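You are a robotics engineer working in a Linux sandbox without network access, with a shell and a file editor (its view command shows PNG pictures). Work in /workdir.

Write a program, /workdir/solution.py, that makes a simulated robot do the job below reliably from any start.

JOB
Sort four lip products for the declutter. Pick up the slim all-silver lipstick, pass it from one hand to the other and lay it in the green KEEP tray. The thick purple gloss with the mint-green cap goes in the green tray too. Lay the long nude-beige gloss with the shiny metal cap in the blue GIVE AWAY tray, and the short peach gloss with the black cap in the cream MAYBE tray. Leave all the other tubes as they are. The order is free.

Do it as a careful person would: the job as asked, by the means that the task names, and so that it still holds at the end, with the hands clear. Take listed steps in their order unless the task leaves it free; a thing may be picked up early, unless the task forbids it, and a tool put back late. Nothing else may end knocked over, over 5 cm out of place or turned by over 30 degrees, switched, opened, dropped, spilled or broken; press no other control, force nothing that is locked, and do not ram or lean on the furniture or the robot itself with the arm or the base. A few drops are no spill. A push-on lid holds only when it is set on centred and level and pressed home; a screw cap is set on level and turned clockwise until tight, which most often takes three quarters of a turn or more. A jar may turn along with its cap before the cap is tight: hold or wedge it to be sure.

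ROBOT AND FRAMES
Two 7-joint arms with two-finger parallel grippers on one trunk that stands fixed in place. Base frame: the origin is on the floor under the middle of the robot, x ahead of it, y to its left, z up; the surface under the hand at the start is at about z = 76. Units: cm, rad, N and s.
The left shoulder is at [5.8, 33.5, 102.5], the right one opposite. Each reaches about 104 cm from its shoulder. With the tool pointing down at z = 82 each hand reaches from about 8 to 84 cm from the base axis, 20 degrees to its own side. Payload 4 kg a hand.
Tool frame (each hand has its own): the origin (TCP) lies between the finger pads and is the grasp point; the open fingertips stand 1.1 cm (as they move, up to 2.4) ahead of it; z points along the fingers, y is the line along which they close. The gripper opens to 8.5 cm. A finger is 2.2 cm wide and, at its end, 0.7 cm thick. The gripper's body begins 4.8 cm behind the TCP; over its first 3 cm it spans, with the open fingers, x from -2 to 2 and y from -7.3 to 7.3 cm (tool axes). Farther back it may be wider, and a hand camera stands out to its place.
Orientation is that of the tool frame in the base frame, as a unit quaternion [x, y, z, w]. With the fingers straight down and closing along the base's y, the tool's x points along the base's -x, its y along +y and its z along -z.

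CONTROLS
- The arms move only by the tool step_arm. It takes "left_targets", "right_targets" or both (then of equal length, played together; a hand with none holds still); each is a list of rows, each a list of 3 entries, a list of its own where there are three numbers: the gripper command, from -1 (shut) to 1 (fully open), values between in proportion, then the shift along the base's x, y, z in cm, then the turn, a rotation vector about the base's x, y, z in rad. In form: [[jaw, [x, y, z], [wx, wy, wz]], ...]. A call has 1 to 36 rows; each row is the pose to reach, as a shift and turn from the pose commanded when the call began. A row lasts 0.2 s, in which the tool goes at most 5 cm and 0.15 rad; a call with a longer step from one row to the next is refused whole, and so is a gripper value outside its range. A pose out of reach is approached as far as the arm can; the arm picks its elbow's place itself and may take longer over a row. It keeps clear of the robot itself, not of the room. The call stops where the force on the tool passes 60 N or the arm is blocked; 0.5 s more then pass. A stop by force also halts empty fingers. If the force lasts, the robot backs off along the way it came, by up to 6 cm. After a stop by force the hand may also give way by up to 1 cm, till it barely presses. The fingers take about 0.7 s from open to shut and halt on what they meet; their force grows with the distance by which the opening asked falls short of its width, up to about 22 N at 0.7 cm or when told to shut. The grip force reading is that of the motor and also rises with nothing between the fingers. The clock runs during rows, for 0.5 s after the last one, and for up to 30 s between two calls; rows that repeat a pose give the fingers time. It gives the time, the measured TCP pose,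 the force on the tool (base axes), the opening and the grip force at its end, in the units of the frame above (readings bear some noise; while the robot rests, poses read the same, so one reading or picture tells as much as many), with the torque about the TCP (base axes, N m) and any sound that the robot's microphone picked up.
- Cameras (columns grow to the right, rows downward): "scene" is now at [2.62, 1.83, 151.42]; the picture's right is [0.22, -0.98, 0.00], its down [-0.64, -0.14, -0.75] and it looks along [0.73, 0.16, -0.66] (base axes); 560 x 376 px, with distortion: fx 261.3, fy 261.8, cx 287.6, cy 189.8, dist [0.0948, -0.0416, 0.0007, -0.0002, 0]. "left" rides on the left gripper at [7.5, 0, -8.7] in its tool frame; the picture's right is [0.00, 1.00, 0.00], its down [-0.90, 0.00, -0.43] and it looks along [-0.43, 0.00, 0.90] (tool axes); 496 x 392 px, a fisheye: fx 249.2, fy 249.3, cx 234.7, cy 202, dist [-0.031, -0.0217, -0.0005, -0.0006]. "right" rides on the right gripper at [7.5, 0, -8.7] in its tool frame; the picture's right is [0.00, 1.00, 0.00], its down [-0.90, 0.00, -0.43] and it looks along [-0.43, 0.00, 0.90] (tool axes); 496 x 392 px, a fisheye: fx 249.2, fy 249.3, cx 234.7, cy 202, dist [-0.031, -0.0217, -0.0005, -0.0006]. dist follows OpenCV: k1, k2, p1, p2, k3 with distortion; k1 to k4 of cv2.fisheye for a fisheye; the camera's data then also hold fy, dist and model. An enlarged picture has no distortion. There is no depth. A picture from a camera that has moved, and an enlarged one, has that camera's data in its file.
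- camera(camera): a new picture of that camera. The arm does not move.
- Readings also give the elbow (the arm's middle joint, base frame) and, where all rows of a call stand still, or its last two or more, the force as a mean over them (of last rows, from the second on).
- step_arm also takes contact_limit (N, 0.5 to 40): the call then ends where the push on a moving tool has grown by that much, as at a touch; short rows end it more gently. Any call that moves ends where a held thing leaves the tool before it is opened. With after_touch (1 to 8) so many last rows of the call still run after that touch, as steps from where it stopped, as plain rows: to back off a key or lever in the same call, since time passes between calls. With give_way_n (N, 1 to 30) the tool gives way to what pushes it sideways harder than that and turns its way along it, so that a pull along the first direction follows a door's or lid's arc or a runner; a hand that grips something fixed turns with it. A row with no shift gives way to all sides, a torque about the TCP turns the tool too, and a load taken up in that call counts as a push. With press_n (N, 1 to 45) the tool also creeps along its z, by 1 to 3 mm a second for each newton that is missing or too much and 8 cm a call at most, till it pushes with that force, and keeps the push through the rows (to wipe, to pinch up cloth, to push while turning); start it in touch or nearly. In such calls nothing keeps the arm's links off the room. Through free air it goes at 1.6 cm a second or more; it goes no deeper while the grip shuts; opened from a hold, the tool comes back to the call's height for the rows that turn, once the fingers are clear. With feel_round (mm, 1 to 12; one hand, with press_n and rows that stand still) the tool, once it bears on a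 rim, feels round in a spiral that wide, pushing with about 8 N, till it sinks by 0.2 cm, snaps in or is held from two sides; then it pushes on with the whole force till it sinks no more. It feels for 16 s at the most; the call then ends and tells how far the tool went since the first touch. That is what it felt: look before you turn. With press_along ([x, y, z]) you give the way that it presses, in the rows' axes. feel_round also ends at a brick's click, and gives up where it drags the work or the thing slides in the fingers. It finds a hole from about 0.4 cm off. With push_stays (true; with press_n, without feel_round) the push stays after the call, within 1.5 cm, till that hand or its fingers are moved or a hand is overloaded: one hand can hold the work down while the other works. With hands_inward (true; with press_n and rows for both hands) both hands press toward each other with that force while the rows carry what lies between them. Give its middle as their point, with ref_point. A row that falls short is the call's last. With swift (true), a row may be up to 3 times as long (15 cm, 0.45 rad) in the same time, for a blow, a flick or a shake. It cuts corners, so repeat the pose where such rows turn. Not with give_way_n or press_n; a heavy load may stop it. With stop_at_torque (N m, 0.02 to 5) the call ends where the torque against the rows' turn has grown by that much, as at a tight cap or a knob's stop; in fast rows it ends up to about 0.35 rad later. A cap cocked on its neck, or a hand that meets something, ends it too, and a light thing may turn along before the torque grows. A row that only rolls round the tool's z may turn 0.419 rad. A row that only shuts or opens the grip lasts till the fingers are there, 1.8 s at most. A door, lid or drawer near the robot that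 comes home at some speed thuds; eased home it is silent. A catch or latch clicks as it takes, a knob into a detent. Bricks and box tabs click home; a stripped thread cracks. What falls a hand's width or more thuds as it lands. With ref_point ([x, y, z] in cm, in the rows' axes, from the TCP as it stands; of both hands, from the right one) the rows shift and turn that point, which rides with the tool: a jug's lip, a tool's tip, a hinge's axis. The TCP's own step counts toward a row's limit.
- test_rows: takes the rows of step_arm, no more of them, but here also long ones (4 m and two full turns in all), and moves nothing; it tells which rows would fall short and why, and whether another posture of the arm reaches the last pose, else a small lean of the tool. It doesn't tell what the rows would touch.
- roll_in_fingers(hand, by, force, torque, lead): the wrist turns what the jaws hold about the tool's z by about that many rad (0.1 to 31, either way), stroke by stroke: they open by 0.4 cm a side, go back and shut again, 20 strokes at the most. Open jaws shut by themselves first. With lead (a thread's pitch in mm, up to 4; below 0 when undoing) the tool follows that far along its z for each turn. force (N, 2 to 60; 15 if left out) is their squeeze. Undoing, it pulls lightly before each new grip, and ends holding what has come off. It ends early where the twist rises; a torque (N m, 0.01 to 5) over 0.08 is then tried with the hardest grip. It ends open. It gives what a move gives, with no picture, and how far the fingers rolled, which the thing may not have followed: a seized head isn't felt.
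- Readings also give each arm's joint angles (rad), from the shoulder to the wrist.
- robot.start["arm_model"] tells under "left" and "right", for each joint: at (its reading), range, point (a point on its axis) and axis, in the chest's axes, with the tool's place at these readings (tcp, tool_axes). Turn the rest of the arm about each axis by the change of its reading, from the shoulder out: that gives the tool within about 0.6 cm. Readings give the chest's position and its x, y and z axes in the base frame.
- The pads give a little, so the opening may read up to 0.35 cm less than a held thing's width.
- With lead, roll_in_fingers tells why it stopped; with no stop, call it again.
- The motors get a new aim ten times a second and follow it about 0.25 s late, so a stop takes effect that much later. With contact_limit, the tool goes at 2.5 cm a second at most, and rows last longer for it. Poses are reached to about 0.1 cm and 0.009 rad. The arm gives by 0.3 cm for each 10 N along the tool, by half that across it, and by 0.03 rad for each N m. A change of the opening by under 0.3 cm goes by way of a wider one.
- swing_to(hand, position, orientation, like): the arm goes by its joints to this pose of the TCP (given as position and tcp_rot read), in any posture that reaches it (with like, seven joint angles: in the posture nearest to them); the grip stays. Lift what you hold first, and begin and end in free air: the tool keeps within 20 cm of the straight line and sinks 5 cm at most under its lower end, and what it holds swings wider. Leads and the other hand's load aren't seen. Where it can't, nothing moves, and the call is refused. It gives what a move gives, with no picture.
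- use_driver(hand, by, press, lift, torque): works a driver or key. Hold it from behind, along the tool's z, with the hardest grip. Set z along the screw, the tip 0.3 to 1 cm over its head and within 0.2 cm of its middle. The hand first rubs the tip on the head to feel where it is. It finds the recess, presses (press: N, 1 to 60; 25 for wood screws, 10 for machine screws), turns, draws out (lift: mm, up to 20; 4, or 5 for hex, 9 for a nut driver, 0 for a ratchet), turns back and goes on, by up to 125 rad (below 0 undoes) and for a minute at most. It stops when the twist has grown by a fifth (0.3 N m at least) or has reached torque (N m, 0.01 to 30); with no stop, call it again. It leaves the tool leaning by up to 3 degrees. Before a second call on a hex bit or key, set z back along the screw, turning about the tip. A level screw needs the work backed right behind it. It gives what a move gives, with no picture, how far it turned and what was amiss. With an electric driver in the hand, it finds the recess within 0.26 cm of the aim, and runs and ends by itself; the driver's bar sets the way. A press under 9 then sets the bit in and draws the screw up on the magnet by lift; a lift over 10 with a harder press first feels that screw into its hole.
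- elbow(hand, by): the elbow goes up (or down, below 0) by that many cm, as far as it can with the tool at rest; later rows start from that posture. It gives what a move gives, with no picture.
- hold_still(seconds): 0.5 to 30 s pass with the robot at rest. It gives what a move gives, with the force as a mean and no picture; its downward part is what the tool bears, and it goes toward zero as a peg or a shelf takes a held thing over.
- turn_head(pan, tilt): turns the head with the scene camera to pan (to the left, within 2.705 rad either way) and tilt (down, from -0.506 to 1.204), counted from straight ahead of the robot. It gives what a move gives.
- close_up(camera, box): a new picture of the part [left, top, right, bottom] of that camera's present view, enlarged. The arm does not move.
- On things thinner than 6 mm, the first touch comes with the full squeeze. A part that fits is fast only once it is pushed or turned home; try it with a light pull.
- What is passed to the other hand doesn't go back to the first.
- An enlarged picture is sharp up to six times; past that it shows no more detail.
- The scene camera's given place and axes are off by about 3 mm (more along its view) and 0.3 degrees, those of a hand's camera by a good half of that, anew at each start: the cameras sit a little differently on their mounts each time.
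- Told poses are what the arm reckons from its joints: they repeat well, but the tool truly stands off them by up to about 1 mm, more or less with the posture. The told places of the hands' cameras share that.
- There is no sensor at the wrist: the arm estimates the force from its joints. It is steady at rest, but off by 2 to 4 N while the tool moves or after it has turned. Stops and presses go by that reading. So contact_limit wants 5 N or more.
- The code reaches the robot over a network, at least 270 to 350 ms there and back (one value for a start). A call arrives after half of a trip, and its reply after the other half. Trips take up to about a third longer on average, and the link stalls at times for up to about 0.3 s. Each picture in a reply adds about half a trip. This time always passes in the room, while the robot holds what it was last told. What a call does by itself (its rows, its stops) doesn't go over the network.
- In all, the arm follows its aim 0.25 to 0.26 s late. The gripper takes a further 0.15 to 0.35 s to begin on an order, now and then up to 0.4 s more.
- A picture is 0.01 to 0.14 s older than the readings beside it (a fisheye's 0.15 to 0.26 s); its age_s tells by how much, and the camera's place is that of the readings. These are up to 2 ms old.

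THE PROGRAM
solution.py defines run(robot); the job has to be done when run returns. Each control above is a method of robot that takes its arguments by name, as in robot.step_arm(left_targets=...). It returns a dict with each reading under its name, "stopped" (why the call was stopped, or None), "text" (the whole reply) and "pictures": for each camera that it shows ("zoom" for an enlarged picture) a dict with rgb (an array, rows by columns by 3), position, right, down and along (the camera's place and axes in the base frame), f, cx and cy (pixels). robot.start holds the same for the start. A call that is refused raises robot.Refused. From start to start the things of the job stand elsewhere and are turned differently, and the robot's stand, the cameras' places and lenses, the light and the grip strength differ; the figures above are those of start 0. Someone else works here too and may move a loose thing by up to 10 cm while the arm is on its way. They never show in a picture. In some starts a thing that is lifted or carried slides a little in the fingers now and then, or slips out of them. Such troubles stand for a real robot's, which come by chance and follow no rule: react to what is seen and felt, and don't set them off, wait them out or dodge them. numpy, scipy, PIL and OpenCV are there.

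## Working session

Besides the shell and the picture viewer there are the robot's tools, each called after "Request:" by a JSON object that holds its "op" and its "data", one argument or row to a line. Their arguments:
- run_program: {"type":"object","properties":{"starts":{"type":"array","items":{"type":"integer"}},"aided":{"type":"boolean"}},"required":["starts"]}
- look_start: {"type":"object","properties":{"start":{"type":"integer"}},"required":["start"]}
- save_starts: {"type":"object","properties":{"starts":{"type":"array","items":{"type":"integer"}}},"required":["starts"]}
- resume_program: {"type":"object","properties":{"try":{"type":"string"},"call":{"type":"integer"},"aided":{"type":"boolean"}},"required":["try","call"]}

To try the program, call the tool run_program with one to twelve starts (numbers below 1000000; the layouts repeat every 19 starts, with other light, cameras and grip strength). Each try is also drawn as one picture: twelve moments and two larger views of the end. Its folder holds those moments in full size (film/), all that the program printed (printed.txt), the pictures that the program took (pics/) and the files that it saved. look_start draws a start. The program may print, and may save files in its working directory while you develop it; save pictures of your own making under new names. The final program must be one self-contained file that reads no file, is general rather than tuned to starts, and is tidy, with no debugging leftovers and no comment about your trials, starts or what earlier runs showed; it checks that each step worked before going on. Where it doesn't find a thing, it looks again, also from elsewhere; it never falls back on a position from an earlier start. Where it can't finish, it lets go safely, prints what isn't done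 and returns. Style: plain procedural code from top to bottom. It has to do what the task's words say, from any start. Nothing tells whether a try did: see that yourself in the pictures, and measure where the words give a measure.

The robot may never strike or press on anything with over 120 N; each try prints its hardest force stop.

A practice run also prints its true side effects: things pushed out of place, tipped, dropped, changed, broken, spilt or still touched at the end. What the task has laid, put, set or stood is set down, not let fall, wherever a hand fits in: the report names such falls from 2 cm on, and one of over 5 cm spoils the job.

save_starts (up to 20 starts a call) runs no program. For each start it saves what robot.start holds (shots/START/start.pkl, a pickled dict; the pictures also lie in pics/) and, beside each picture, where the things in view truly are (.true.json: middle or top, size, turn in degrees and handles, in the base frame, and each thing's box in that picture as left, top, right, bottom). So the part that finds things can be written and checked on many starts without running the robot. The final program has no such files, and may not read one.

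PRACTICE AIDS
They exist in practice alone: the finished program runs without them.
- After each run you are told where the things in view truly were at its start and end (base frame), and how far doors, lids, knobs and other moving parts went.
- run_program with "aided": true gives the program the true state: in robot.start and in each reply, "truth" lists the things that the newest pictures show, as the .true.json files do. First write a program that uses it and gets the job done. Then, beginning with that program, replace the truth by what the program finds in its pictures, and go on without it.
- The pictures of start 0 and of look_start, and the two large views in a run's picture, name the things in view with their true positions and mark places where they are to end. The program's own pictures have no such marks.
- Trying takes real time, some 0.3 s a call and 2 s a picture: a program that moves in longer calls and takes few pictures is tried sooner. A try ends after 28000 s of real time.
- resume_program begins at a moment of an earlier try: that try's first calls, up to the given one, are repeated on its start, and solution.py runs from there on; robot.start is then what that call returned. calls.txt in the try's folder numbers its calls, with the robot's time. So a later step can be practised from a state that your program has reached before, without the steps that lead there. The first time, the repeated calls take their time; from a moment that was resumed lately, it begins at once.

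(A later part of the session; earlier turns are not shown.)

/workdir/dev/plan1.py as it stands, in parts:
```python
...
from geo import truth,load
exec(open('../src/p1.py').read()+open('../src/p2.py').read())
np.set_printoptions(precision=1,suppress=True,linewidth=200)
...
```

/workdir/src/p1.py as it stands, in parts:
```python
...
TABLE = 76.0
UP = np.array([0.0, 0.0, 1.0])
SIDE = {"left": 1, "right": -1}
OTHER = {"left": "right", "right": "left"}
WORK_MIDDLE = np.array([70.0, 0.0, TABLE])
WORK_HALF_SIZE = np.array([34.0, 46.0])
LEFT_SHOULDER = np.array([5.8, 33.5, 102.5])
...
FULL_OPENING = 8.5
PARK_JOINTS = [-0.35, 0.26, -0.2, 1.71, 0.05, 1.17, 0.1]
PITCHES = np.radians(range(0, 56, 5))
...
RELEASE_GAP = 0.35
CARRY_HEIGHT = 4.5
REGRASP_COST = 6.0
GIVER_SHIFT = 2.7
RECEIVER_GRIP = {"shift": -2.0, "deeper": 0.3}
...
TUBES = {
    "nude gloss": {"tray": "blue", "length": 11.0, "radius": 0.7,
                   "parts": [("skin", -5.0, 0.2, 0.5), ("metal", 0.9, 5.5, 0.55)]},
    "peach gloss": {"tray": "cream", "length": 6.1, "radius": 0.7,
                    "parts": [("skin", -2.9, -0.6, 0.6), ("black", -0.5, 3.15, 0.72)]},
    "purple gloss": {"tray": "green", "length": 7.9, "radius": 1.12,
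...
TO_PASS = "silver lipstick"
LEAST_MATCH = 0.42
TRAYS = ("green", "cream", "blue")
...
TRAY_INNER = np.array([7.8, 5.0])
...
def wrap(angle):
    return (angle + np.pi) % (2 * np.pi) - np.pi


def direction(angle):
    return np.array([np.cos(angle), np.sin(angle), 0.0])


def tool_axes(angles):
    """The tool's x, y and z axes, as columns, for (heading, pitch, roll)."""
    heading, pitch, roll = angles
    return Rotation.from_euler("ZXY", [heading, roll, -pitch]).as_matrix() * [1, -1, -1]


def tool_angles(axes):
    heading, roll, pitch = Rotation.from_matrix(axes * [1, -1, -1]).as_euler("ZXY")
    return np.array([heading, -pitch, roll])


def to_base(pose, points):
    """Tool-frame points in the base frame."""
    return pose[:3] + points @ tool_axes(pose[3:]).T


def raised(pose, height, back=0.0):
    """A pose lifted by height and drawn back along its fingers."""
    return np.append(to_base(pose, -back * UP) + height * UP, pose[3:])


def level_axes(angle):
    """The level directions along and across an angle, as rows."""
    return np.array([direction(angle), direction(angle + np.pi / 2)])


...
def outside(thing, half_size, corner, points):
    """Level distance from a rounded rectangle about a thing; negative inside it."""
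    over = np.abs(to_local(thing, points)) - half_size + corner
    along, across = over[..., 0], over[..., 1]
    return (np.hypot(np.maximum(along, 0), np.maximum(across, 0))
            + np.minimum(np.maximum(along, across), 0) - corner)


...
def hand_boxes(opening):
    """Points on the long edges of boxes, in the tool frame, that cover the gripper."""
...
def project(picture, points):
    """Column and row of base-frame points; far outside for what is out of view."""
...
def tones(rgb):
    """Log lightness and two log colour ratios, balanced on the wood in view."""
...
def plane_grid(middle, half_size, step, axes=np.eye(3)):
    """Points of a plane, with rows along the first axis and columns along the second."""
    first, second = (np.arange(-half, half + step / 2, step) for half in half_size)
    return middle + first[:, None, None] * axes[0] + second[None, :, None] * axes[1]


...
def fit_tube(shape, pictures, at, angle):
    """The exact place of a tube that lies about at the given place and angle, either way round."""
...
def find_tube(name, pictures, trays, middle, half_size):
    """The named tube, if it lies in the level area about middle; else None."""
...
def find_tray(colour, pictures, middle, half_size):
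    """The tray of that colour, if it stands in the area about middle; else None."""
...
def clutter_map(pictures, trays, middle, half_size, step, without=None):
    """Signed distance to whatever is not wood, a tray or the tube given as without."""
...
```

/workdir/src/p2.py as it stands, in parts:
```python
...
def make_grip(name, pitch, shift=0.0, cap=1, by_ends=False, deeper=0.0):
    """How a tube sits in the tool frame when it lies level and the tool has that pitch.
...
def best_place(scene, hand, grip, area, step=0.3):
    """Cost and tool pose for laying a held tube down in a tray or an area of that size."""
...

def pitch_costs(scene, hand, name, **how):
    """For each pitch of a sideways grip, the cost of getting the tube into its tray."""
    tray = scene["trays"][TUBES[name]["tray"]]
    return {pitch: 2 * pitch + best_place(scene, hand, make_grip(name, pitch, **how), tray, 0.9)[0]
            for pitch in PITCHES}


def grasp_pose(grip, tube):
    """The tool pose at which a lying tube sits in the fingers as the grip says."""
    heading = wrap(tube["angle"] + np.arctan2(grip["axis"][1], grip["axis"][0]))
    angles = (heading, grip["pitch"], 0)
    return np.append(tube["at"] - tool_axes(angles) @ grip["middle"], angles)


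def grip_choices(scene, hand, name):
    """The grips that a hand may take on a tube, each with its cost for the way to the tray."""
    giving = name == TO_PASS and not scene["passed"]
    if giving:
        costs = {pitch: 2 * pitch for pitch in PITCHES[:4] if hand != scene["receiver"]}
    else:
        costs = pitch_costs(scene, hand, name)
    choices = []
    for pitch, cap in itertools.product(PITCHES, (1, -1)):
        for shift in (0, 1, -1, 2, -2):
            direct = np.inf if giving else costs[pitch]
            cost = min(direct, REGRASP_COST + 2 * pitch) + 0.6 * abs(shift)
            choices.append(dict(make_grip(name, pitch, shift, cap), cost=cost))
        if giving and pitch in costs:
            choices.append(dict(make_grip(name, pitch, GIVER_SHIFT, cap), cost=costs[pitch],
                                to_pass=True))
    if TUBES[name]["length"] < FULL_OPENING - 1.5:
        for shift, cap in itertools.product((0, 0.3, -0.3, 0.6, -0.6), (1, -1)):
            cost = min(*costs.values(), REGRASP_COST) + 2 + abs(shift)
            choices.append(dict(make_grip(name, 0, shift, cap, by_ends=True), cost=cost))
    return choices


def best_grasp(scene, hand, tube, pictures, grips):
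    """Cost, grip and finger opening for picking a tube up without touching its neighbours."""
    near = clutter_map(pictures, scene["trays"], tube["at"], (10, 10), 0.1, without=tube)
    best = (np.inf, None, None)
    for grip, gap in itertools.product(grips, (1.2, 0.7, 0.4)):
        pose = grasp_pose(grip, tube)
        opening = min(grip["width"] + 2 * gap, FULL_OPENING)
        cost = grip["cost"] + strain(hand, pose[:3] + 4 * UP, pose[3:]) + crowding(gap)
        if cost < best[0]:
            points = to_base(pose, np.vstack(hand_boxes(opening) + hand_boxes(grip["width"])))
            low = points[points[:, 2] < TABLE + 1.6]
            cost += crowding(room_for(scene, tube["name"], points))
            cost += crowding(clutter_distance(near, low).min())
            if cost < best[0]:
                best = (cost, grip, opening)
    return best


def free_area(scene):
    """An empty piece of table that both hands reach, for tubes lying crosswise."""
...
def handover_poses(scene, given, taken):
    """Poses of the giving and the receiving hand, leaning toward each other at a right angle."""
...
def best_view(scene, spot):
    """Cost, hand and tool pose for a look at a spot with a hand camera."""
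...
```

```bash
cd /workdir; python - <<'EOF'
s=open('src/p2.py').read()
old=s[s.index('def pitch_costs'):s.index('def grasp_pose')]
new='''def laying_cost(scene, hand, grip):
    """A quick estimate of the cost of getting a tube, held so, into its tray."""
    tray = scene["trays"][TUBES[grip["name"]]["tray"]]
    return 2 * grip["pitch"] + best_place(scene, hand, grip, tray, step=0.9)[0]


'''
s=s.replace(old,new)
old=s[s.index('def grip_choices'):s.index('def best_grasp')]
new='''def grip_choices(scene, name):
    """Per hand, the grips it may take on a tube, with their cost and what comes "next".

    A grip that cannot go on to the "tray" or to the other "hand" goes to the "table",
    where the tube can be picked up in a better way.
    """
    giving = name == TO_PASS and not scene["passed"]
    hands = [scene["receiver"]] if name == TO_PASS and scene["passed"] else list(SIDE)
    if giving:
        grips = [make_grip(name, pitch, **RECEIVER_GRIP) for pitch in PITCHES]
        least, scene["receiver"] = min((laying_cost(scene, hand, grip), hand)
                                       for hand in hands for grip in grips)
        costs = {}
    else:
        costs = {(hand, pitch): laying_cost(scene, hand, make_grip(name, pitch))
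                 for hand in hands for pitch in PITCHES}
        least = min(costs.values())
    if least == np.inf:
        raise RuntimeError(f"the tray for the {name} is out of reach")
    choices = {hand: [] for hand in hands}

    def offer(hand, grip, cost, extra=0.0):
        cost, goal = min((cost, "hand" if giving else "tray"),
                         (least + REGRASP_COST + 2 * grip["pitch"], "table"))
        choices[hand].append(dict(grip, cost=cost + extra, next=goal))

    for hand, cap in itertools.product(hands, (1, -1)):
        for pitch, shift in itertools.product(PITCHES, (0, 1, -1, 2, -2)):
            offer(hand, make_grip(name, pitch, shift, cap), costs.get((hand, pitch), np.inf),
                  0.6 * abs(shift))
        if giving and hand != scene["receiver"]:
            for pitch in PITCHES[:4]:
                offer(hand, make_grip(name, pitch, GIVER_SHIFT, cap), least + 2 * pitch)
        if TUBES[name]["length"] < FULL_OPENING - 1.5:
            for shift in (0, 0.6, -0.6):
                grip = make_grip(name, 0, shift, cap, by_ends=True)
                offer(hand, grip, laying_cost(scene, hand, grip), 1.5 + abs(shift))
    return choices


'''
s=s.replace(old,new)
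open('src/p2.py','w').write(s)
s=open('src/p1.py').read()
s=s.replace('REGRASP_COST = 6.0','REGRASP_COST = 4.0')
open('src/p1.py','w').write(s)
EOF
cat > src/p3.py <<'EOF'


# ---------------------------------------------------------------- moving and looking

def pose_of(rig, hand):
    axes = Rotation.from_quat(rig["reading"][f"{hand}_tcp_rot"]).as_matrix()
    return np.append(rig["reading"][f"{hand}_position"], tool_angles(axes))


def turn_between(begin, end):
    return Rotation.from_matrix(tool_axes(end[3:]) @ tool_axes(begin[3:]).T).as_rotvec()


def play(rig, hand, path, **options):
    """Take a hand along a list of poses, of which the first is where it stands."""
    jaw = float(np.clip(2 * rig["opening"][hand] / FULL_OPENING - 1, -1, 1))
    for first in range(0, len(path) - 1, 36):
        rows = [[jaw, (pose - path[first])[:3].tolist(), turn_between(path[first], pose).tolist()]
                for pose in path[first + 1:first + 37]]
        rig["reading"] = rig["robot"].step_arm(**{f"{hand}_targets": rows}, **options)
        if rig["reading"]["stopped"]:
            break


def check_hold(rig, hand):
    """Raise if the fingers' width shows that the tube they should hold is not there."""
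    grip = rig["held"].get(hand)
    if grip and not -0.65 < rig["reading"][f"{hand}_grip_width"] - grip["width"] < 0.45:
        del rig["held"][hand]
        rig["lost_at"][grip["name"]] = pose_of(rig, hand)[:3]
        raise RuntimeError(f"the {hand} hand has not got the {grip['name']}")


def move(rig, hand, *goals, short_by=0.5, **options):
    """Move smoothly through poses; raise if the hand ends short of the last or loses its tube."""
    path = [pose_of(rig, hand)]
    for goal in goals:
        change = goal - path[-1]
        count = 2 + int(max(np.linalg.norm(change[:3]) / 2.8, np.abs(change[3:]).sum() / 0.09))
        eased = (1 - np.cos(np.linspace(0, np.pi, count + 1)[1:])) / 2
        path += list(path[-1] + np.outer(eased, change))
    play(rig, hand, path + path[-1:], **options)
    check_hold(rig, hand)
    reached = pose_of(rig, hand)
    if (np.linalg.norm((reached - path[-1])[:3]) > short_by
            or np.linalg.norm(turn_between(reached, path[-1])) > 0.06):
        raise RuntimeError(f"the {hand} hand stopped short")


def set_opening(rig, hand, opening):
    rig["opening"][hand] = opening
    play(rig, hand, [pose_of(rig, hand)] * 4)


def close_on(rig, hand, grip):
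    set_opening(rig, hand, grip["width"] - 1.1)
    rig["held"][hand] = grip
    check_hold(rig, hand)


def release(rig, hand, gap=RELEASE_GAP):
    set_opening(rig, hand, rig["held"].pop(hand)["width"] + 2 * gap)


def aloft(hand, pose):
    """A pose above the things on the table, drawn in toward the shoulder as it rises."""
    rise = max(TRAVEL_HEIGHT - pose[2], 0)
    inward = (LEFT_SHOULDER * [1, SIDE[hand], 1] - pose[:3]) * [1, 1, 0]
    return pose + np.append(rise * (UP + inward / 200), (0, 0, 0))


def park(rig, hand):
    """Bring an empty hand out to its own side, where it hides nothing."""
    goal = PARK_POSE * [1, SIDE[hand], 1, 1, 1, 1]
    pose = pose_of(rig, hand)
    if np.abs(pose - goal).max() < 0.5:
        return
    if pose[2] < TRAVEL_HEIGHT:
        move(rig, hand, raised(pose, 3), aloft(hand, raised(pose, 3)), short_by=3)
    turn = Rotation.from_matrix(tool_axes(goal[3:])).as_quat()
    rig["reading"] = rig["robot"].swing_to(hand=hand, position=goal[:3].tolist(),
                                           orientation=turn.tolist(), like=PARK_JOINTS)


def travel(rig, hand, goal, opening):
    """Bring an empty hand to a pose, with the other hand out of its way."""
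    if OTHER[hand] not in rig["held"]:
        park(rig, OTHER[hand])
    rig["opening"][hand] = opening
    pose = pose_of(rig, hand)
    far = np.linalg.norm((goal - pose)[:2]) > 12
    move(rig, hand, *[aloft(hand, pose), aloft(hand, goal)] * far, goal)


def hand_picture(rig, hand):
    """A picture from a hand's camera, with the grippers blanked out."""
    picture = dict(rig["robot"].camera(camera=hand)["pictures"][hand])
    blank = np.zeros(picture["rgb"].shape[:2], np.uint8)
    for owner in SIDE:
        for box in hand_boxes(rig["reading"][f"{owner}_grip_width"])[:12]:
            column, row = project(picture, to_base(pose_of(rig, owner), box))
            pixels = np.column_stack([column, row])[column > -1e3]
            if len(pixels):
                cv2.fillConvexPoly(blank, cv2.convexHull(np.rint(pixels).astype(np.int32)), 1)
    picture["tone"] = tones(picture["rgb"])
    picture["tone"][cv2.dilate(blank, np.ones((7, 7), np.uint8)) > 0] = np.nan
    return picture


def survey(rig, scene):
    """Park both hands and take the table in: one whole picture and four enlarged parts."""
    for hand in SIDE:
        park(rig, hand)
    whole = rig["robot"].camera(camera="scene")["pictures"]["scene"]
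    rows, columns = whole["rgb"].shape[:2]
    pictures = [whole]
    for quarter in itertools.product((-0.5, 0.5), repeat=2):
        middle = WORK_MIDDLE + np.append(quarter * WORK_HALF_SIZE, 0)
        column, row = project(whole, plane_grid(middle, WORK_HALF_SIZE / 2 + 1, 2.0))
        box = np.clip([column.min(), row.min(), column.max(), row.max()], 0, [columns, rows] * 2)
        reply = rig["robot"].close_up(camera="scene", box=box.astype(int).tolist())
        pictures.append(reply["pictures"]["zoom"])
    scene["pictures"] = [dict(picture, tone=tones(picture["rgb"])) for picture in pictures]
    trays = {colour: find_tray(colour, scene["pictures"], WORK_MIDDLE, WORK_HALF_SIZE)
             for colour in TRAYS}
    scene["trays"] = {colour: tray for colour, tray in trays.items() if tray}
    scene["clutter"] = clutter_map(scene["pictures"], scene["trays"], WORK_MIDDLE,
                                   WORK_HALF_SIZE + 12, 0.25)


def close_looks(rig, scene, spots):
    """Pictures of the spots in turn, each with its spot, from whichever hand gets there."""
    for spot in spots:
        cost, hand, pose = best_view(scene, np.append(spot[:2], TABLE))
        if cost < np.inf:
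            travel(rig, hand, pose, FULL_OPENING)
            yield [hand_picture(rig, hand)], spot


def locate_tray(rig, scene, colour):
    """Make sure that a tray's place is known, searching with the hand cameras if need be."""
    if colour in scene["trays"]:
        return
    spots = plane_grid(WORK_MIDDLE, (18, 27), 18.0).reshape(-1, 3)[::-1]
    for pictures, spot in close_looks(rig, scene, spots):
        tray = find_tray(colour, pictures, spot, (12, 12))
        if tray:
            scene["trays"][colour] = tray
            return
    raise RuntimeError(f"the {colour} tray is not to be seen")


def locate_tube(rig, scene, name):
    """Find a tube: where it was last, else anywhere in the survey, else with the hand cameras."""
    likely = [rig["lost_at"].pop(name)] if name in rig["lost_at"] else []
    likely += [scene["tubes"][name]["at"]] if name in scene["tubes"] else []
    for middle, half_size in [*((spot, (12, 12)) for spot in likely), (WORK_MIDDLE, WORK_HALF_SIZE)]:
        tube = find_tube(name, scene["pictures"], scene["trays"], middle, half_size)
        if tube and all(np.linalg.norm(tube["at"] - at) > 2 for at in scene["doubted"][name]):
            return tube
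    likely.append(scene["trays"][TUBES[name]["tray"]]["at"])
    spots = plane_grid(WORK_MIDDLE - [3, 0, 0], (24, 32), 16.0).reshape(-1, 3)
    spots = sorted(spots, key=lambda spot: np.linalg.norm(spot - likely[0]))
    for pictures, spot in close_looks(rig, scene, likely + spots):
        tube = find_tube(name, pictures, scene["trays"], spot, (12, 12))
        if tube:
            return tube
    raise RuntimeError(f"the {name} is not to be seen")


# ---------------------------------------------------------------- the job

def pick_up(rig, scene, tube):
    """Pick a tube up with the hand that suits it best, and return that hand."""
    name = tube["name"]
    choices = grip_choices(scene, name)
    grasps = {hand: best_grasp(scene, hand, tube, scene["pictures"], grips)
              for hand, grips in choices.items()}
    hand = min(grasps, key=lambda side: grasps[side][0])
    _, grip, opening = grasps[hand]
    for _ in range(3):
        if not grip:
            break
        travel(rig, hand, raised(grasp_pose(grip, tube), 4, back=5), max(opening, 5))
        pictures = [hand_picture(rig, hand)]
        expected = tube["at"]
        tube = find_tube(name, pictures, scene["trays"], expected, (12, 12))
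        if not tube:
            scene["doubted"][name].append(expected)
            raise RuntimeError(f"the {name} is not where it was seen")
        scene["tubes"][name] = tube
        _, grip, opening = best_grasp(scene, hand, tube, pictures, choices[hand])
        if np.linalg.norm(tube["at"] - expected) < 2.5:
            break
    if not grip:
        raise RuntimeError(f"the {name} is out of the {hand} hand's reach")

    travel(rig, hand, raised(grasp_pose(grip, tube), 3.5, back=1), opening)
    expected = tube["at"]
    tube = fit_tube(TUBES[name], [hand_picture(rig, hand)], expected, tube["angle"])
    if tube["score"] < 0.7 * LEAST_MATCH or np.linalg.norm(tube["at"] - expected) > 1:
        raise RuntimeError(f"the {name} has moved")
    pose = grasp_pose(grip, tube)
    move(rig, hand, raised(pose, 3))
    move(rig, hand, pose, short_by=0.3, contact_limit=10)
    close_on(rig, hand, grip)
    move(rig, hand, raised(pose, TABLE + CARRY_HEIGHT - tube["at"][2]))
    return hand


def pass_over(rig, scene, giver):
    """Pass the held tube to the other hand, low over free table, and return that hand."""
    receiver, given = OTHER[giver], rig["held"][giver]
    grips = [make_grip(given["name"], pitch, cap=np.sign(given["axis"][0]), **RECEIVER_GRIP)
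             for pitch in PITCHES if pitch >= given["pitch"]]
    taken = dict(min(grips, key=lambda grip: laying_cost(scene, receiver, grip)), next="tray")
    giver_pose, receiver_pose = handover_poses(scene, given, taken)
    move(rig, giver, np.append(giver_pose[:2], pose_of(rig, giver)[2:]), giver_pose)
    travel(rig, receiver, raised(receiver_pose, 0, back=7), taken["width"] + 2.4)
    hand_picture(rig, receiver)
    check_hold(rig, giver)
    move(rig, receiver, raised(receiver_pose, 0, back=3))
    move(rig, receiver, receiver_pose, short_by=0.3, contact_limit=10)
    close_on(rig, receiver, taken)
    release(rig, giver, gap=0.8)
    scene["passed"] = True
    move(rig, giver, raised(giver_pose, 0, back=7))
    park(rig, giver)
    check_hold(rig, receiver)
    return receiver


def carry_to(rig, hand, pose):
    """Level the held tube, then carry it, just clear of the trays, to above a pose."""
    middle = rig["held"][hand]["middle"]
    now = pose_of(rig, hand)
    level = np.array([*now[:4], pose[4], 0])
    level[:3] += to_base(now, middle) - to_base(level, middle)
    height = TABLE + CARRY_HEIGHT + TUBES[rig["held"][hand]["name"]]["radius"]
    move(rig, hand, *(raised(goal, height - to_base(goal, middle)[2]) for goal in (level, pose)))


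def set_down(rig, hand, pose):
    """Lower the held tube to a pose, let it go and draw the hand back."""
    carry_to(rig, hand, pose)
    move(rig, hand, pose, short_by=0.8, contact_limit=8)
    release(rig, hand)
    move(rig, hand, raised(pose, 3.5))
    travel(rig, hand, raised(pose, 4, back=7), FULL_OPENING)


def lay_on_table(rig, scene, hand):
    grip = rig["held"][hand]
    _, pose = best_place(scene, hand, grip, free_area(scene))
    if pose is None:
        raise RuntimeError(f"there is no free place for the {grip['name']}")
    set_down(rig, hand, pose)
    rig["lost_at"][grip["name"]] = pose[:3]


def lay_in_tray(rig, scene, hand):
    """Lay the held tube in its tray, after a close look at where the tray stands now."""
    grip = rig["held"][hand]
    colour = TUBES[grip["name"]]["tray"]
    moved = np.inf
    for _ in range(4):
        tray = scene["trays"][colour]
        _, pose = best_place(scene, hand, grip, tray)
        if pose is None:
            break
        if moved < 2:
            set_down(rig, hand, pose)
            hand_picture(rig, hand)
            rig["lost_at"][grip["name"]] = pose[:3]
            return
        carry_to(rig, hand, pose)
        seen = find_tray(colour, [hand_picture(rig, hand)], tray["at"], (12, 12))
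        if not seen:
            raise RuntimeError(f"the {colour} tray is not where it was seen")
        scene["trays"][colour] = seen
        moved = np.linalg.norm(seen["at"] - tray["at"])
    raise RuntimeError(f"the {hand} hand finds no place in the {colour} tray")


def lies_in(tray, tube):
    half = TUBES[tube["name"]]["length"] / 2
    ends = tube["at"] + np.outer((-half, half), direction(tube["angle"]))
    return outside(tray, TRAY_INNER, 1.0, ends).max() < 0.3


def advance(rig, scene, name):
    """See whether a tube is sorted; if it is not, take it a step further. True if sorted."""
    colour = TUBES[name]["tray"]
    scene["done"].discard(name)
    locate_tray(rig, scene, colour)
    tube = scene["tubes"][name] = locate_tube(rig, scene, name)
    if lies_in(scene["trays"][colour], tube) and (name != TO_PASS or scene["passed"]):
        scene["done"].add(name)
        return True
    hand = pick_up(rig, scene, tube)
    if rig["held"][hand]["next"] == "hand":
        hand = pass_over(rig, scene, hand)
    if rig["held"][hand]["next"] == "tray":
        lay_in_tray(rig, scene, hand)
    else:
        lay_on_table(rig, scene, hand)
    return False


def run(robot):
    rig = {"robot": robot, "reading": robot.turn_head(pan=0.0, tilt=0.83), "held": {},
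           "opening": dict.fromkeys(SIDE, FULL_OPENING), "lost_at": {}}
    scene = {"tubes": {}, "done": set(), "passed": False, "receiver": None,
             "doubted": {name: [] for name in TUBES}}
    tries = dict.fromkeys(TUBES, 0)
    while True:
        survey(rig, scene)
        try:
            for name in TUBES:
                if tries[name] < 3 and not advance(rig, scene, name):
                    break
            else:
                break
        except (RuntimeError, robot.Refused) as trouble:
            print(f"Trying again: {trouble}.")
            for hand in list(rig["held"]):
                lay_on_table(rig, scene, hand)
        tries[name] += 1
    for hand in SIDE:
        park(rig, hand)
    print("Not done:", TUBES.keys() - scene["done"])
EOF
cat > src/dbg.py <<'EOF'


# ---- development wrapper
import pickle as _pk, time as _tm, traceback as _tb, sys as _sys
np.set_printoptions(precision=2, suppress=True, linewidth=200)
_run = run
_NAME={'nude gloss':'nude lip gloss','purple gloss':'orchid shimmer lip gloss','silver lipstick':'slim cherry lipstick','peach gloss':'peach mini lip gloss'}
_OFF={'nude lip gloss':1.58,'orchid shimmer lip gloss':1.13,'slim cherry lipstick':2.45,'peach mini lip gloss':1.35}
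_TR={'green':'keep tray','cream':'maybe tray','blue':'give away tray'}
_G={'T':{},'r':None,'n':0,'pics':[],'f':None}
def _log(*a):
    print(f"[{_G['n']} t{_G['r']['time']:.0f}]",*a,file=_G['f'],flush=True)
def _true(name):
    t=_G['T'].get(_NAME[name])
    if not t or 'yaw' not in t: return None
    a=np.radians(t['yaw']+90); return np.array(t['centre'])+_OFF[_NAME[name]]*direction(a),a,t.get('tilt')
class _Proxy:
    def __init__(s,r): s.r=r; s.start=r.start; s.Refused=r.Refused
    def __getattr__(s,k):
        def call(**kw):
            try: r=getattr(s.r,k)(**kw)
            except s.r.Refused as e: _G['n']+=1; _log('REFUSED',k,e); raise
            _G['n']+=1
            if 'left_position' in r: _G['r']=r
            for t in r.get('truth',[]) or []:
                if 'tray' in t['name'] and 'top' not in t: t=dict(t,top=t['centre'][:2]+[76.4]); t.pop('centre')
                key='centre' if 'centre' in t else 'top'; o=_G['T'].get(t['name'])
                if o and key in o and key in t and np.linalg.norm(np.subtract(t[key],o[key]))>.25 and not any(t['name'].startswith(v) for v in _NAME.values()) and 'wand' not in t['name']: _log('MOVED',t['name'],o[key],t[key],o.get('yaw'),t.get('yaw'))
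                _G['T'][t['name']]=t
            if r.get('stopped'): _log('STOPPED',k,r['stopped'])
            for l in r['text'].split('\n'):
                if 'sound' in l or 'heard' in l: _log('SOUND',l[:200])
            for c,p in r.get('pictures',{}).items():
                f=_sys._getframe(1); tag=f.f_code.co_name+'<'+f.f_back.f_code.co_name
                q=dict(p); q['rgb']=cv2.imencode('.png',p['rgb'])[1]
                _G['pics'].append((_G['n'],tag,c,q,dict(_G['T']),{a:b for a,b in _G['r'].items() if a not in('pictures','truth','text','arm_model')}))
            return r
        return call
def _wrap(name,after):
    f=globals()[name]
    def g(*a,**k):
        out=f(*a,**k); after(out,*a,**k); return out
    globals()[name]=g
def _tube(tag,name,out):
    t=_true(name)
    if out is None: _log(tag,name,None,'true',t); return
    e='' if t is None else f"err {level_axes(t[1])@(out['at']-t[0])} {np.degrees(wrap(out['angle']-t[1])):.0f} z{t[0][2]} tilt{t[2]}"
    _log(tag,name,out['at'],f"{np.degrees(wrap(out['angle'])):.0f} s{out['score']:.2f}",e)
_wrap('find_tube',lambda out,name,pics,*a,**k:_tube('find'+str(len(pics)),name,out))
def _tray(out,c,pics,*a):
    t=_G['T'].get(_TR[c])
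    if out is None: _log('tray',len(pics),c,None,t); return
    e=np.zeros(3) if t is None else np.r_[(out['at']-t['top'])[:2],np.degrees(wrap(2*(out['angle']-np.radians(t['yaw'])))/2)]
    if len(pics)==1 or abs(e[:2]).max()>1.3 or abs(e[2])>4 or _G['n']<12: _log('tray',len(pics),c,out['at'][:2],f"{np.degrees(out['angle']):.0f}",'err',e)
_wrap('find_tray',_tray)
def _g(g): return g and f"p{np.degrees(g['pitch']):.0f} ends{int(g['by_ends'])} mid{g['middle']} ax{g['axis']} {g.get('next')}"
_wrap('best_grasp',lambda out,scene,hand,*a:_log('grasp',hand,f"c{float(out[0]):.1f}",_g(out[1]),out[2]))
_wrap('best_place',lambda out,scene,hand,grip,area,**k:k or _log('place',hand,f"c{out[0]:.1f}",None if out[1] is None else np.r_[out[1][:3],np.degrees(out[1][3:])]))
def _inhand(out,rig,hand,*a):
    for h,g in rig['held'].items():
        t=_true(g['name']); p=pose_of(rig,h)
        if t: _log('inhand',h,g['name'],'off',(t[0]-p[:3])@tool_axes(p[3:])-g['middle'],'tilt',t[2],'w',rig['reading'][h+'_grip_width'])
_wrap('hand_picture',_inhand)
_wrap('set_opening',lambda out,rig,hand,o:_log('jaw',hand,f"{o:.2f}",'w',rig['reading'][hand+'_grip_width'],'F',rig['reading'][hand+'_finger_force'],rig['reading'][hand+'_wrist_force'],pose_of(rig,hand)[:3]))
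def _mv(out,rig,hand,path,**k):
    e=pose_of(rig,hand)-path[-1]
    if abs(e[:3]).max()>.15 or abs(e[3:]).max()>.02: _log('move off',hand,e,'goal',path[-1],rig['reading'][hand+'_joint angles'])
_wrap('play',_mv)
def run(robot):
    global print
    _G.update(f=open('log.txt','w'),r=robot.start,T={},n=0,pics=[]); t0=_tm.time(); c0=_tm.process_time()
    import builtins
    def print(*a,**k):
        builtins.print(*a,**k)
        if 'file' not in k: _log('PRINT',*a)
    try: _run(_Proxy(robot))
    except Exception: _log(_tb.format_exc()); raise
    finally:
        _log('END real',round(_tm.time()-t0),'cpu',round(_tm.process_time()-c0)); _pk.dump(_G['pics'],open('data.pkl','wb'))
EOF
cat > build.sh <<'EOF'
#!/bin/sh
cd /workdir
if [ "$1" = final ]; then cat src/p1.py src/p2.py src/p3.py > solution.py; else cat src/p1.py src/p2.py src/p3.py src/dbg.py > solution.py; fi
python -c "exec(open('solution.py').read())" && wc -l solution.py
EOF
chmod +x build.sh; ./build.sh; df -h /workdir | tail -1
```

```text
1009 solution.py
/dev/vda        252G  1.8G   80G   3% /
```

Request:
{"op": "run_program", "data": {
  "starts": [0],
  "aided": true
}}

```text
start 0: the program crashed; ended at 2 s after 1 calls; force stops 0; side effects: none; picture: runs/006_start0/film.png
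truly, at the start (base frame, cm): slim cherry lipstick middle [62.0, 0.4, 76.6], turned -22.0 degrees; keep tray top [77.0, 17.4, 76.4], turned 83.0 degrees; orchid shimmer lip gloss middle [67.5, -12.1, 77.1], turned -14.0 degrees; nude lip gloss middle [52.9, -11.5, 76.7], turned -174.0 degrees; give away tray top [81.1, -20.9, 76.4], turned -115.0 degrees; peach mini lip gloss middle [59.0, 21.3, 76.7], turned -39.0 degrees; maybe tray top [82.2, -2.0, 76.4], turned 7.0 degrees; peach mini lip gloss wand middle [60.0, 22.5, 76.7], turned -39.0 degrees; nude lip gloss wand middle [53.1, -13.4, 76.7], turned -174.0 degrees; pink mini lip gloss wand middle [60.9, 21.3, 76.6], turned -39.0 degrees; pink mini lip gloss middle [60.1, 20.4, 76.6], turned -39.0 degrees; dusty rose lip gloss wand middle [63.0, 21.6, 76.7], turned -40.0 degrees; dusty rose lip gloss middle [61.9, 20.3, 76.7], turned -40.0 degrees; plum lip gloss wand middle [63.8, 20.1, 76.7], turned -40.0 degrees; plum lip gloss middle [62.7, 18.9, 76.7], turned -40.0 degrees; slim lilac lip gloss wand middle [64.7, 19.2, 76.5], turned -41.0 degrees
truly, at the end (base frame, cm): slim cherry lipstick middle [62.0, 0.4, 76.6], turned -22.0 degrees; keep tray top [77.0, 17.4, 76.4], turned 83.0 degrees; orchid shimmer lip gloss middle [67.5, -12.1, 77.1], turned -14.0 degrees; nude lip gloss middle [52.9, -11.5, 76.7], turned -174.0 degrees; give away tray top [81.1, -20.9, 76.4], turned -115.0 degrees; peach mini lip gloss middle [59.0, 21.3, 76.7], turned -39.0 degrees; maybe tray top [82.2, -2.0, 76.4], turned 7.0 degrees; peach mini lip gloss wand middle [60.0, 22.5, 76.7], turned -39.0 degrees; nude lip gloss wand middle [53.1, -13.4, 76.7], turned -174.0 degrees; pink mini lip gloss wand middle [60.9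, 21.3, 76.6], turned -39.0 degrees; pink mini lip gloss middle [60.1, 20.4, 76.6], turned -39.0 degrees; dusty rose lip gloss wand middle [63.0, 21.6, 76.7], turned -40.0 degrees; dusty rose lip gloss middle [61.9, 20.3, 76.7], turned -40.0 degrees; plum lip gloss wand middle [63.8, 20.1, 76.7], turned -40.0 degrees; plum lip gloss middle [62.7, 18.9, 76.7], turned -40.0 degrees; slim lilac lip gloss wand middle [64.7, 19.2, 76.5], turned -41.0 degrees
Traceback (most recent call last):
  File "solution.py", line 1006, in run
    try: _run(_Proxy(robot))
         ~~~~^^^^^^^^^^^^^^^
  File "solution.py", line 916, in run
    survey(rig, scene)
    ~~~~~~^^^^^^^^^^^^
  File "solution.py", line 712, in survey
    park(rig, hand)
    ~~~~^^^^^^^^^^^
  File "solution.py", line 673, in park
    goal = PARK_POSE * [1, SIDE[hand], 1, 1, 1, 1]
           ^^^^^^^^^
NameError: name 'PARK_POSE' is not defined
```

```bash
cd /workdir; sed -i 's/^PARK_JOINTS = /PARK_POSE = np.array([42.0, 42.0, 100.0, 0.0, 0.0, 0.0])\n&/; s/^CARRY_HEIGHT = 4.5/&\nTRAVEL_HEIGHT = TABLE + 18/' src/p1.py; ./build.sh; wc -l src/*; python -m pyflakes solution.py 2>&1 | head -5
cat > dev/lint.py <<'EOF'
import ast,builtins,sys
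src=open('/workdir/solution.py').read().split('# ---- development wrapper')[0]
t=ast.parse(src); defined=set(dir(builtins)); used=set()
for n in ast.walk(t):
    if isinstance(n,ast.Name): (used if isinstance(n.ctx,ast.Load) else defined).add(n.id)
    elif isinstance(n,ast.FunctionDef): defined.add(n.name)
    elif isinstance(n,ast.arg): defined.add(n.arg)
    elif isinstance(n,ast.alias): defined.add((n.asname or n.name))
    elif isinstance(n,ast.ExceptHandler) and n.name: defined.add(n.name)
print('undefined',used-defined,'unused',defined-used-set(dir(builtins))-{'_','run'},'long',[i+1 for i,l in enumerate(src.split('\n')) if len(l)>100])
EOF
echo 'python dev/lint.py' >> build.sh; ./build.sh
```

```text
1011 solution.py
   79 src/dbg.py
  406 src/p1.py
  195 src/p2.py
  331 src/p3.py
 1011 total
python3.13: No module named pyflakes
1011 solution.py
undefined set() unused set() long [485, 758]
```

Request:
{"op": "run_program", "data": {
  "starts": [0],
  "aided": true
}}

```text
start 0: the program crashed; ended at 19 s after 8 calls; force stops 0; side effects: none; picture: runs/007_start0/film.png
truly, at the start (base frame, cm): slim cherry lipstick middle [62.0, 0.4, 76.6], turned -22.0 degrees; keep tray top [77.0, 17.4, 76.4], turned 83.0 degrees; orchid shimmer lip gloss middle [67.5, -12.1, 77.1], turned -14.0 degrees; nude lip gloss middle [52.9, -11.5, 76.7], turned -174.0 degrees; give away tray top [81.1, -20.9, 76.4], turned -115.0 degrees; peach mini lip gloss middle [59.0, 21.3, 76.7], turned -39.0 degrees; maybe tray top [82.2, -2.0, 76.4], turned 7.0 degrees; peach mini lip gloss wand middle [60.0, 22.5, 76.7], turned -39.0 degrees; nude lip gloss wand middle [53.1, -13.4, 76.7], turned -174.0 degrees; pink mini lip gloss wand middle [60.9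, 21.3, 76.6], turned -39.0 degrees; pink mini lip gloss middle [60.1, 20.4, 76.6], turned -39.0 degrees; dusty rose lip gloss wand middle [63.0, 21.6, 76.7], turned -40.0 degrees; dusty rose lip gloss middle [61.9, 20.3, 76.7], turned -40.0 degrees; plum lip gloss wand middle [63.8, 20.1, 76.7], turned -40.0 degrees; plum lip gloss middle [62.7, 18.9, 76.7], turned -40.0 degrees; slim lilac lip gloss wand middle [64.7, 19.2, 76.5], turned -41.0 degrees
truly, at the end (base frame, cm): slim cherry lipstick middle [62.0, 0.4, 76.6], turned -22.0 degrees; keep tray top [77.0, 17.4, 76.4], turned 83.0 degrees; orchid shimmer lip gloss middle [67.5, -12.1, 77.1], turned -14.0 degrees; nude lip gloss middle [52.9, -11.5, 76.7], turned -174.0 degrees; give away tray top [81.1, -20.9, 76.4], turned -115.0 degrees; peach mini lip gloss middle [59.0, 21.3, 76.7], turned -39.0 degrees; maybe tray top [82.2, -2.0, 76.4], turned 7.0 degrees; glass of water middle [50.0, -50.0, 80.6], turned -90.0 degrees; makeup brush middle [56.0, -39.0, 77.6], turned -10.0 degrees; swatch tile middle [58.0, 50.5, 76.3], turned -87.0 degrees; peach mini lip gloss wand middle [60.0, 22.5, 76.7], turned -39.0 degrees; digital scale tare button middle [57.0, -66.4, 77.9], slid to -0.0 (shut 0.0, open 0.2); pink mini lip gloss wand middle [60.9, 21.3, 76.6], turned -39.0 degrees; nude lip gloss wand middle [53.1, -13.4, 76.7], turned -174.0 degrees; pink mini lip gloss middle [60.1, 20.4, 76.6], turned -39.0 degrees; dusty rose lip gloss wand middle [63.0, 21.6, 76.7], turned -40.0 degrees
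truly, parts that move: digital scale tare button slides from 0 (shut) to 2 (open) mm: -0 at the start, -0 to -0 on the way, -0 at the end
Traceback (most recent call last):
  File "solution.py", line 1008, in run
    try: _run(_Proxy(robot))
         ~~~~^^^^^^^^^^^^^^^
  File "solution.py", line 921, in run
    if tries[name] < 3 and not advance(rig, scene, name):
                               ~~~~~~~^^^^^^^^^^^^^^^^^^
  File "solution.py", line 901, in advance
    hand = pick_up(rig, scene, tube)
  File "solution.py", line 785, in pick_up
    travel(rig, hand, raised(grasp_pose(grip, tube), 4, back=5), max(opening, 5))
    ~~~~~~^^^^^^^^^^^^^^^^^^^^^^^^^^^^^^^^^^^^^^^^^^^^^^^^^^^^^^^^^^^^^^^^^^^^^^^
  File "solution.py", line 693, in travel
    move(rig, hand, *[aloft(hand, pose), aloft(hand, goal)] * far, goal)
                     ~~~~~~~~~~~~~~~~~~~~~~~~~~~~~~~~~~~~~~~^~~~~
TypeError: can't multiply sequence by non-int of type 'numpy.bool'
```

```bash
cd /workdir; python - <<'EOF'
s=open('src/p3.py').read()
s=s.replace('''    move(rig, hand, *[aloft(hand, pose), aloft(hand, goal)] * far, goal)
''','''    overhead = [aloft(hand, pose), aloft(hand, goal)] if far else []
    move(rig, hand, *overhead, goal)
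''')
open('src/p3.py','w').write(s)
EOF
./build.sh; cat runs/007_start0/log.txt
```

```text
1012 solution.py
undefined set() unused set() long [485, 759]
[8 t17] tray 5 green [77.72 17.51] 83 err [0.72 0.11 0.3 ]
[8 t17] tray 5 cream [83.02 -1.82] 7 err [0.82 0.18 0.33]
[8 t17] tray 5 blue [ 82.07 -20.93] 65 err [ 0.97 -0.03  0.15]
[8 t17] find5 nude gloss [ 53.92 -13.06  76.7 ] -84 s0.86 err [0.08 0.85] 0 z76.7 tilt90
[8 t17] grasp left c10.5 p55 ends0 mid[-0.17  0.    2.76] ax[0.57 0.   0.82] table 3.8
[8 t17] grasp right c7.9 p45 ends0 mid[0.02 0.   2.74] ax[0.71 0.   0.71] tray 3.8
[8 t17] Traceback (most recent call last):
  File "solution.py", line 1008, in run
    try: _run(_Proxy(robot))
         ~~~~^^^^^^^^^^^^^^^
  File "solution.py", line 921, in run
    if tries[name] < 3 and not advance(rig, scene, name):
                               ~~~~~~~^^^^^^^^^^^^^^^^^^
  File "solution.py", line 901, in advance
    hand = pick_up(rig, scene, tube)
  File "solution.py", line 785, in pick_up
    travel(rig, hand, raised(grasp_pose(grip, tube), 4, back=5), max(opening, 5))
    ~~~~~~^^^^^^^^^^^^^^^^^^^^^^^^^^^^^^^^^^^^^^^^^^^^^^^^^^^^^^^^^^^^^^^^^^^^^^^
  File "solution.py", line 693, in travel
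    move(rig, hand, *[aloft(hand, pose), aloft(hand, goal)] * far, goal)
                     ~~~~~~~~~~~~~~~~~~~~~~~~~~~~~~~~~~~~~~~^~~~~
TypeError: can't multiply sequence by non-int of type 'numpy.bool'

[8 t17] END real 15 cpu 6
```

Request:
{"op": "run_program", "data": {
  "starts": [0],
  "aided": true
}}

```text
start 0: the program ran to its end; ended at 574 s after 220 calls; force stops 0; side effects: none; picture: runs/008_start0/film.png
truly, at the start (base frame, cm): slim cherry lipstick middle [62.0, 0.4, 76.6], turned -22.0 degrees; keep tray top [77.0, 17.4, 76.4], turned 83.0 degrees; orchid shimmer lip gloss middle [67.5, -12.1, 77.1], turned -14.0 degrees; nude lip gloss middle [52.9, -11.5, 76.7], turned -174.0 degrees; give away tray top [81.1, -20.9, 76.4], turned -115.0 degrees; peach mini lip gloss middle [59.0, 21.3, 76.7], turned -39.0 degrees; maybe tray top [82.2, -2.0, 76.4], turned 7.0 degrees; peach mini lip gloss wand middle [60.0, 22.5, 76.7], turned -39.0 degrees; nude lip gloss wand middle [53.1, -13.4, 76.7], turned -174.0 degrees; pink mini lip gloss wand middle [60.9, 21.3, 76.6], turned -39.0 degrees; pink mini lip gloss middle [60.1, 20.4, 76.6], turned -39.0 degrees; dusty rose lip gloss wand middle [63.0, 21.6, 76.7], turned -40.0 degrees; dusty rose lip gloss middle [61.9, 20.3, 76.7], turned -40.0 degrees; plum lip gloss wand middle [63.8, 20.1, 76.7], turned -40.0 degrees; plum lip gloss middle [62.7, 18.9, 76.7], turned -40.0 degrees; slim lilac lip gloss wand middle [64.7, 19.2, 76.5], turned -41.0 degrees
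truly, at the end (base frame, cm): slim cherry lipstick middle [75.4, 19.1, 77.0], turned 126.0 degrees; keep tray top [77.0, 17.4, 76.4], turned 83.0 degrees; orchid shimmer lip gloss middle [75.7, 14.4, 77.5], turned -78.0 degrees; nude lip gloss middle [48.7, 1.2, 76.7], turned 0.0 degrees; give away tray top [81.1, -20.9, 76.4], turned -115.0 degrees; peach mini lip gloss middle [59.0, 21.3, 76.7], turned -39.0 degrees; maybe tray top [82.2, -2.0, 76.4], turned 7.0 degrees; glass of water middle [50.0, -50.0, 80.6], turned -90.0 degrees; makeup brush middle [56.0, -39.0, 77.6], turned -10.0 degrees; swatch tile middle [58.0, 50.5, 76.3], turned -87.0 degrees; peach mini lip gloss wand middle [60.0, 22.5, 76.7], turned -39.0 degrees; digital scale tare button middle [57.0, -66.4, 77.9], slid to -0.0 (shut 0.0, open 0.2); pink mini lip gloss wand middle [61.3, 21.0, 76.6], turned -40.0 degrees; pink mini lip gloss middle [60.5, 20.0, 76.6], turned -40.0 degrees; dusty rose lip gloss wand middle [63.4, 21.2, 76.7], turned -39.0 degrees; dusty rose lip gloss middle [62.4, 19.9, 76.7], turned -39.0 degrees
truly, parts that move: digital scale tare button slides from 0 (shut) to 2 (open) mm: -0 at the start, -0 to -0 on the way, -0 at the end; spray button slides from 0 (shut) to 6 (open) mm: -0 at the start, -0 to -0 on the way, -0 at the end; pocket mirror lid turns from 0 (shut) to 125 (open) degrees: -0 at the start, -0 to -0 on the way, -0 at the end
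Trying again: the blue tray is not where it was seen.
Trying again: the blue tray is not where it was seen.
Trying again: the blue tray is not where it was seen.
Trying again: the left hand stopped short.
Trying again: the left hand stopped short.
Trying again: the left hand stopped short.
Trying again: the green tray is not where it was seen.
Trying again: the green tray is not where it was seen.
Trying again: the silver lipstick is out of the left hand's reach.
Not done: {'nude gloss', 'silver lipstick', 'peach gloss'}
```

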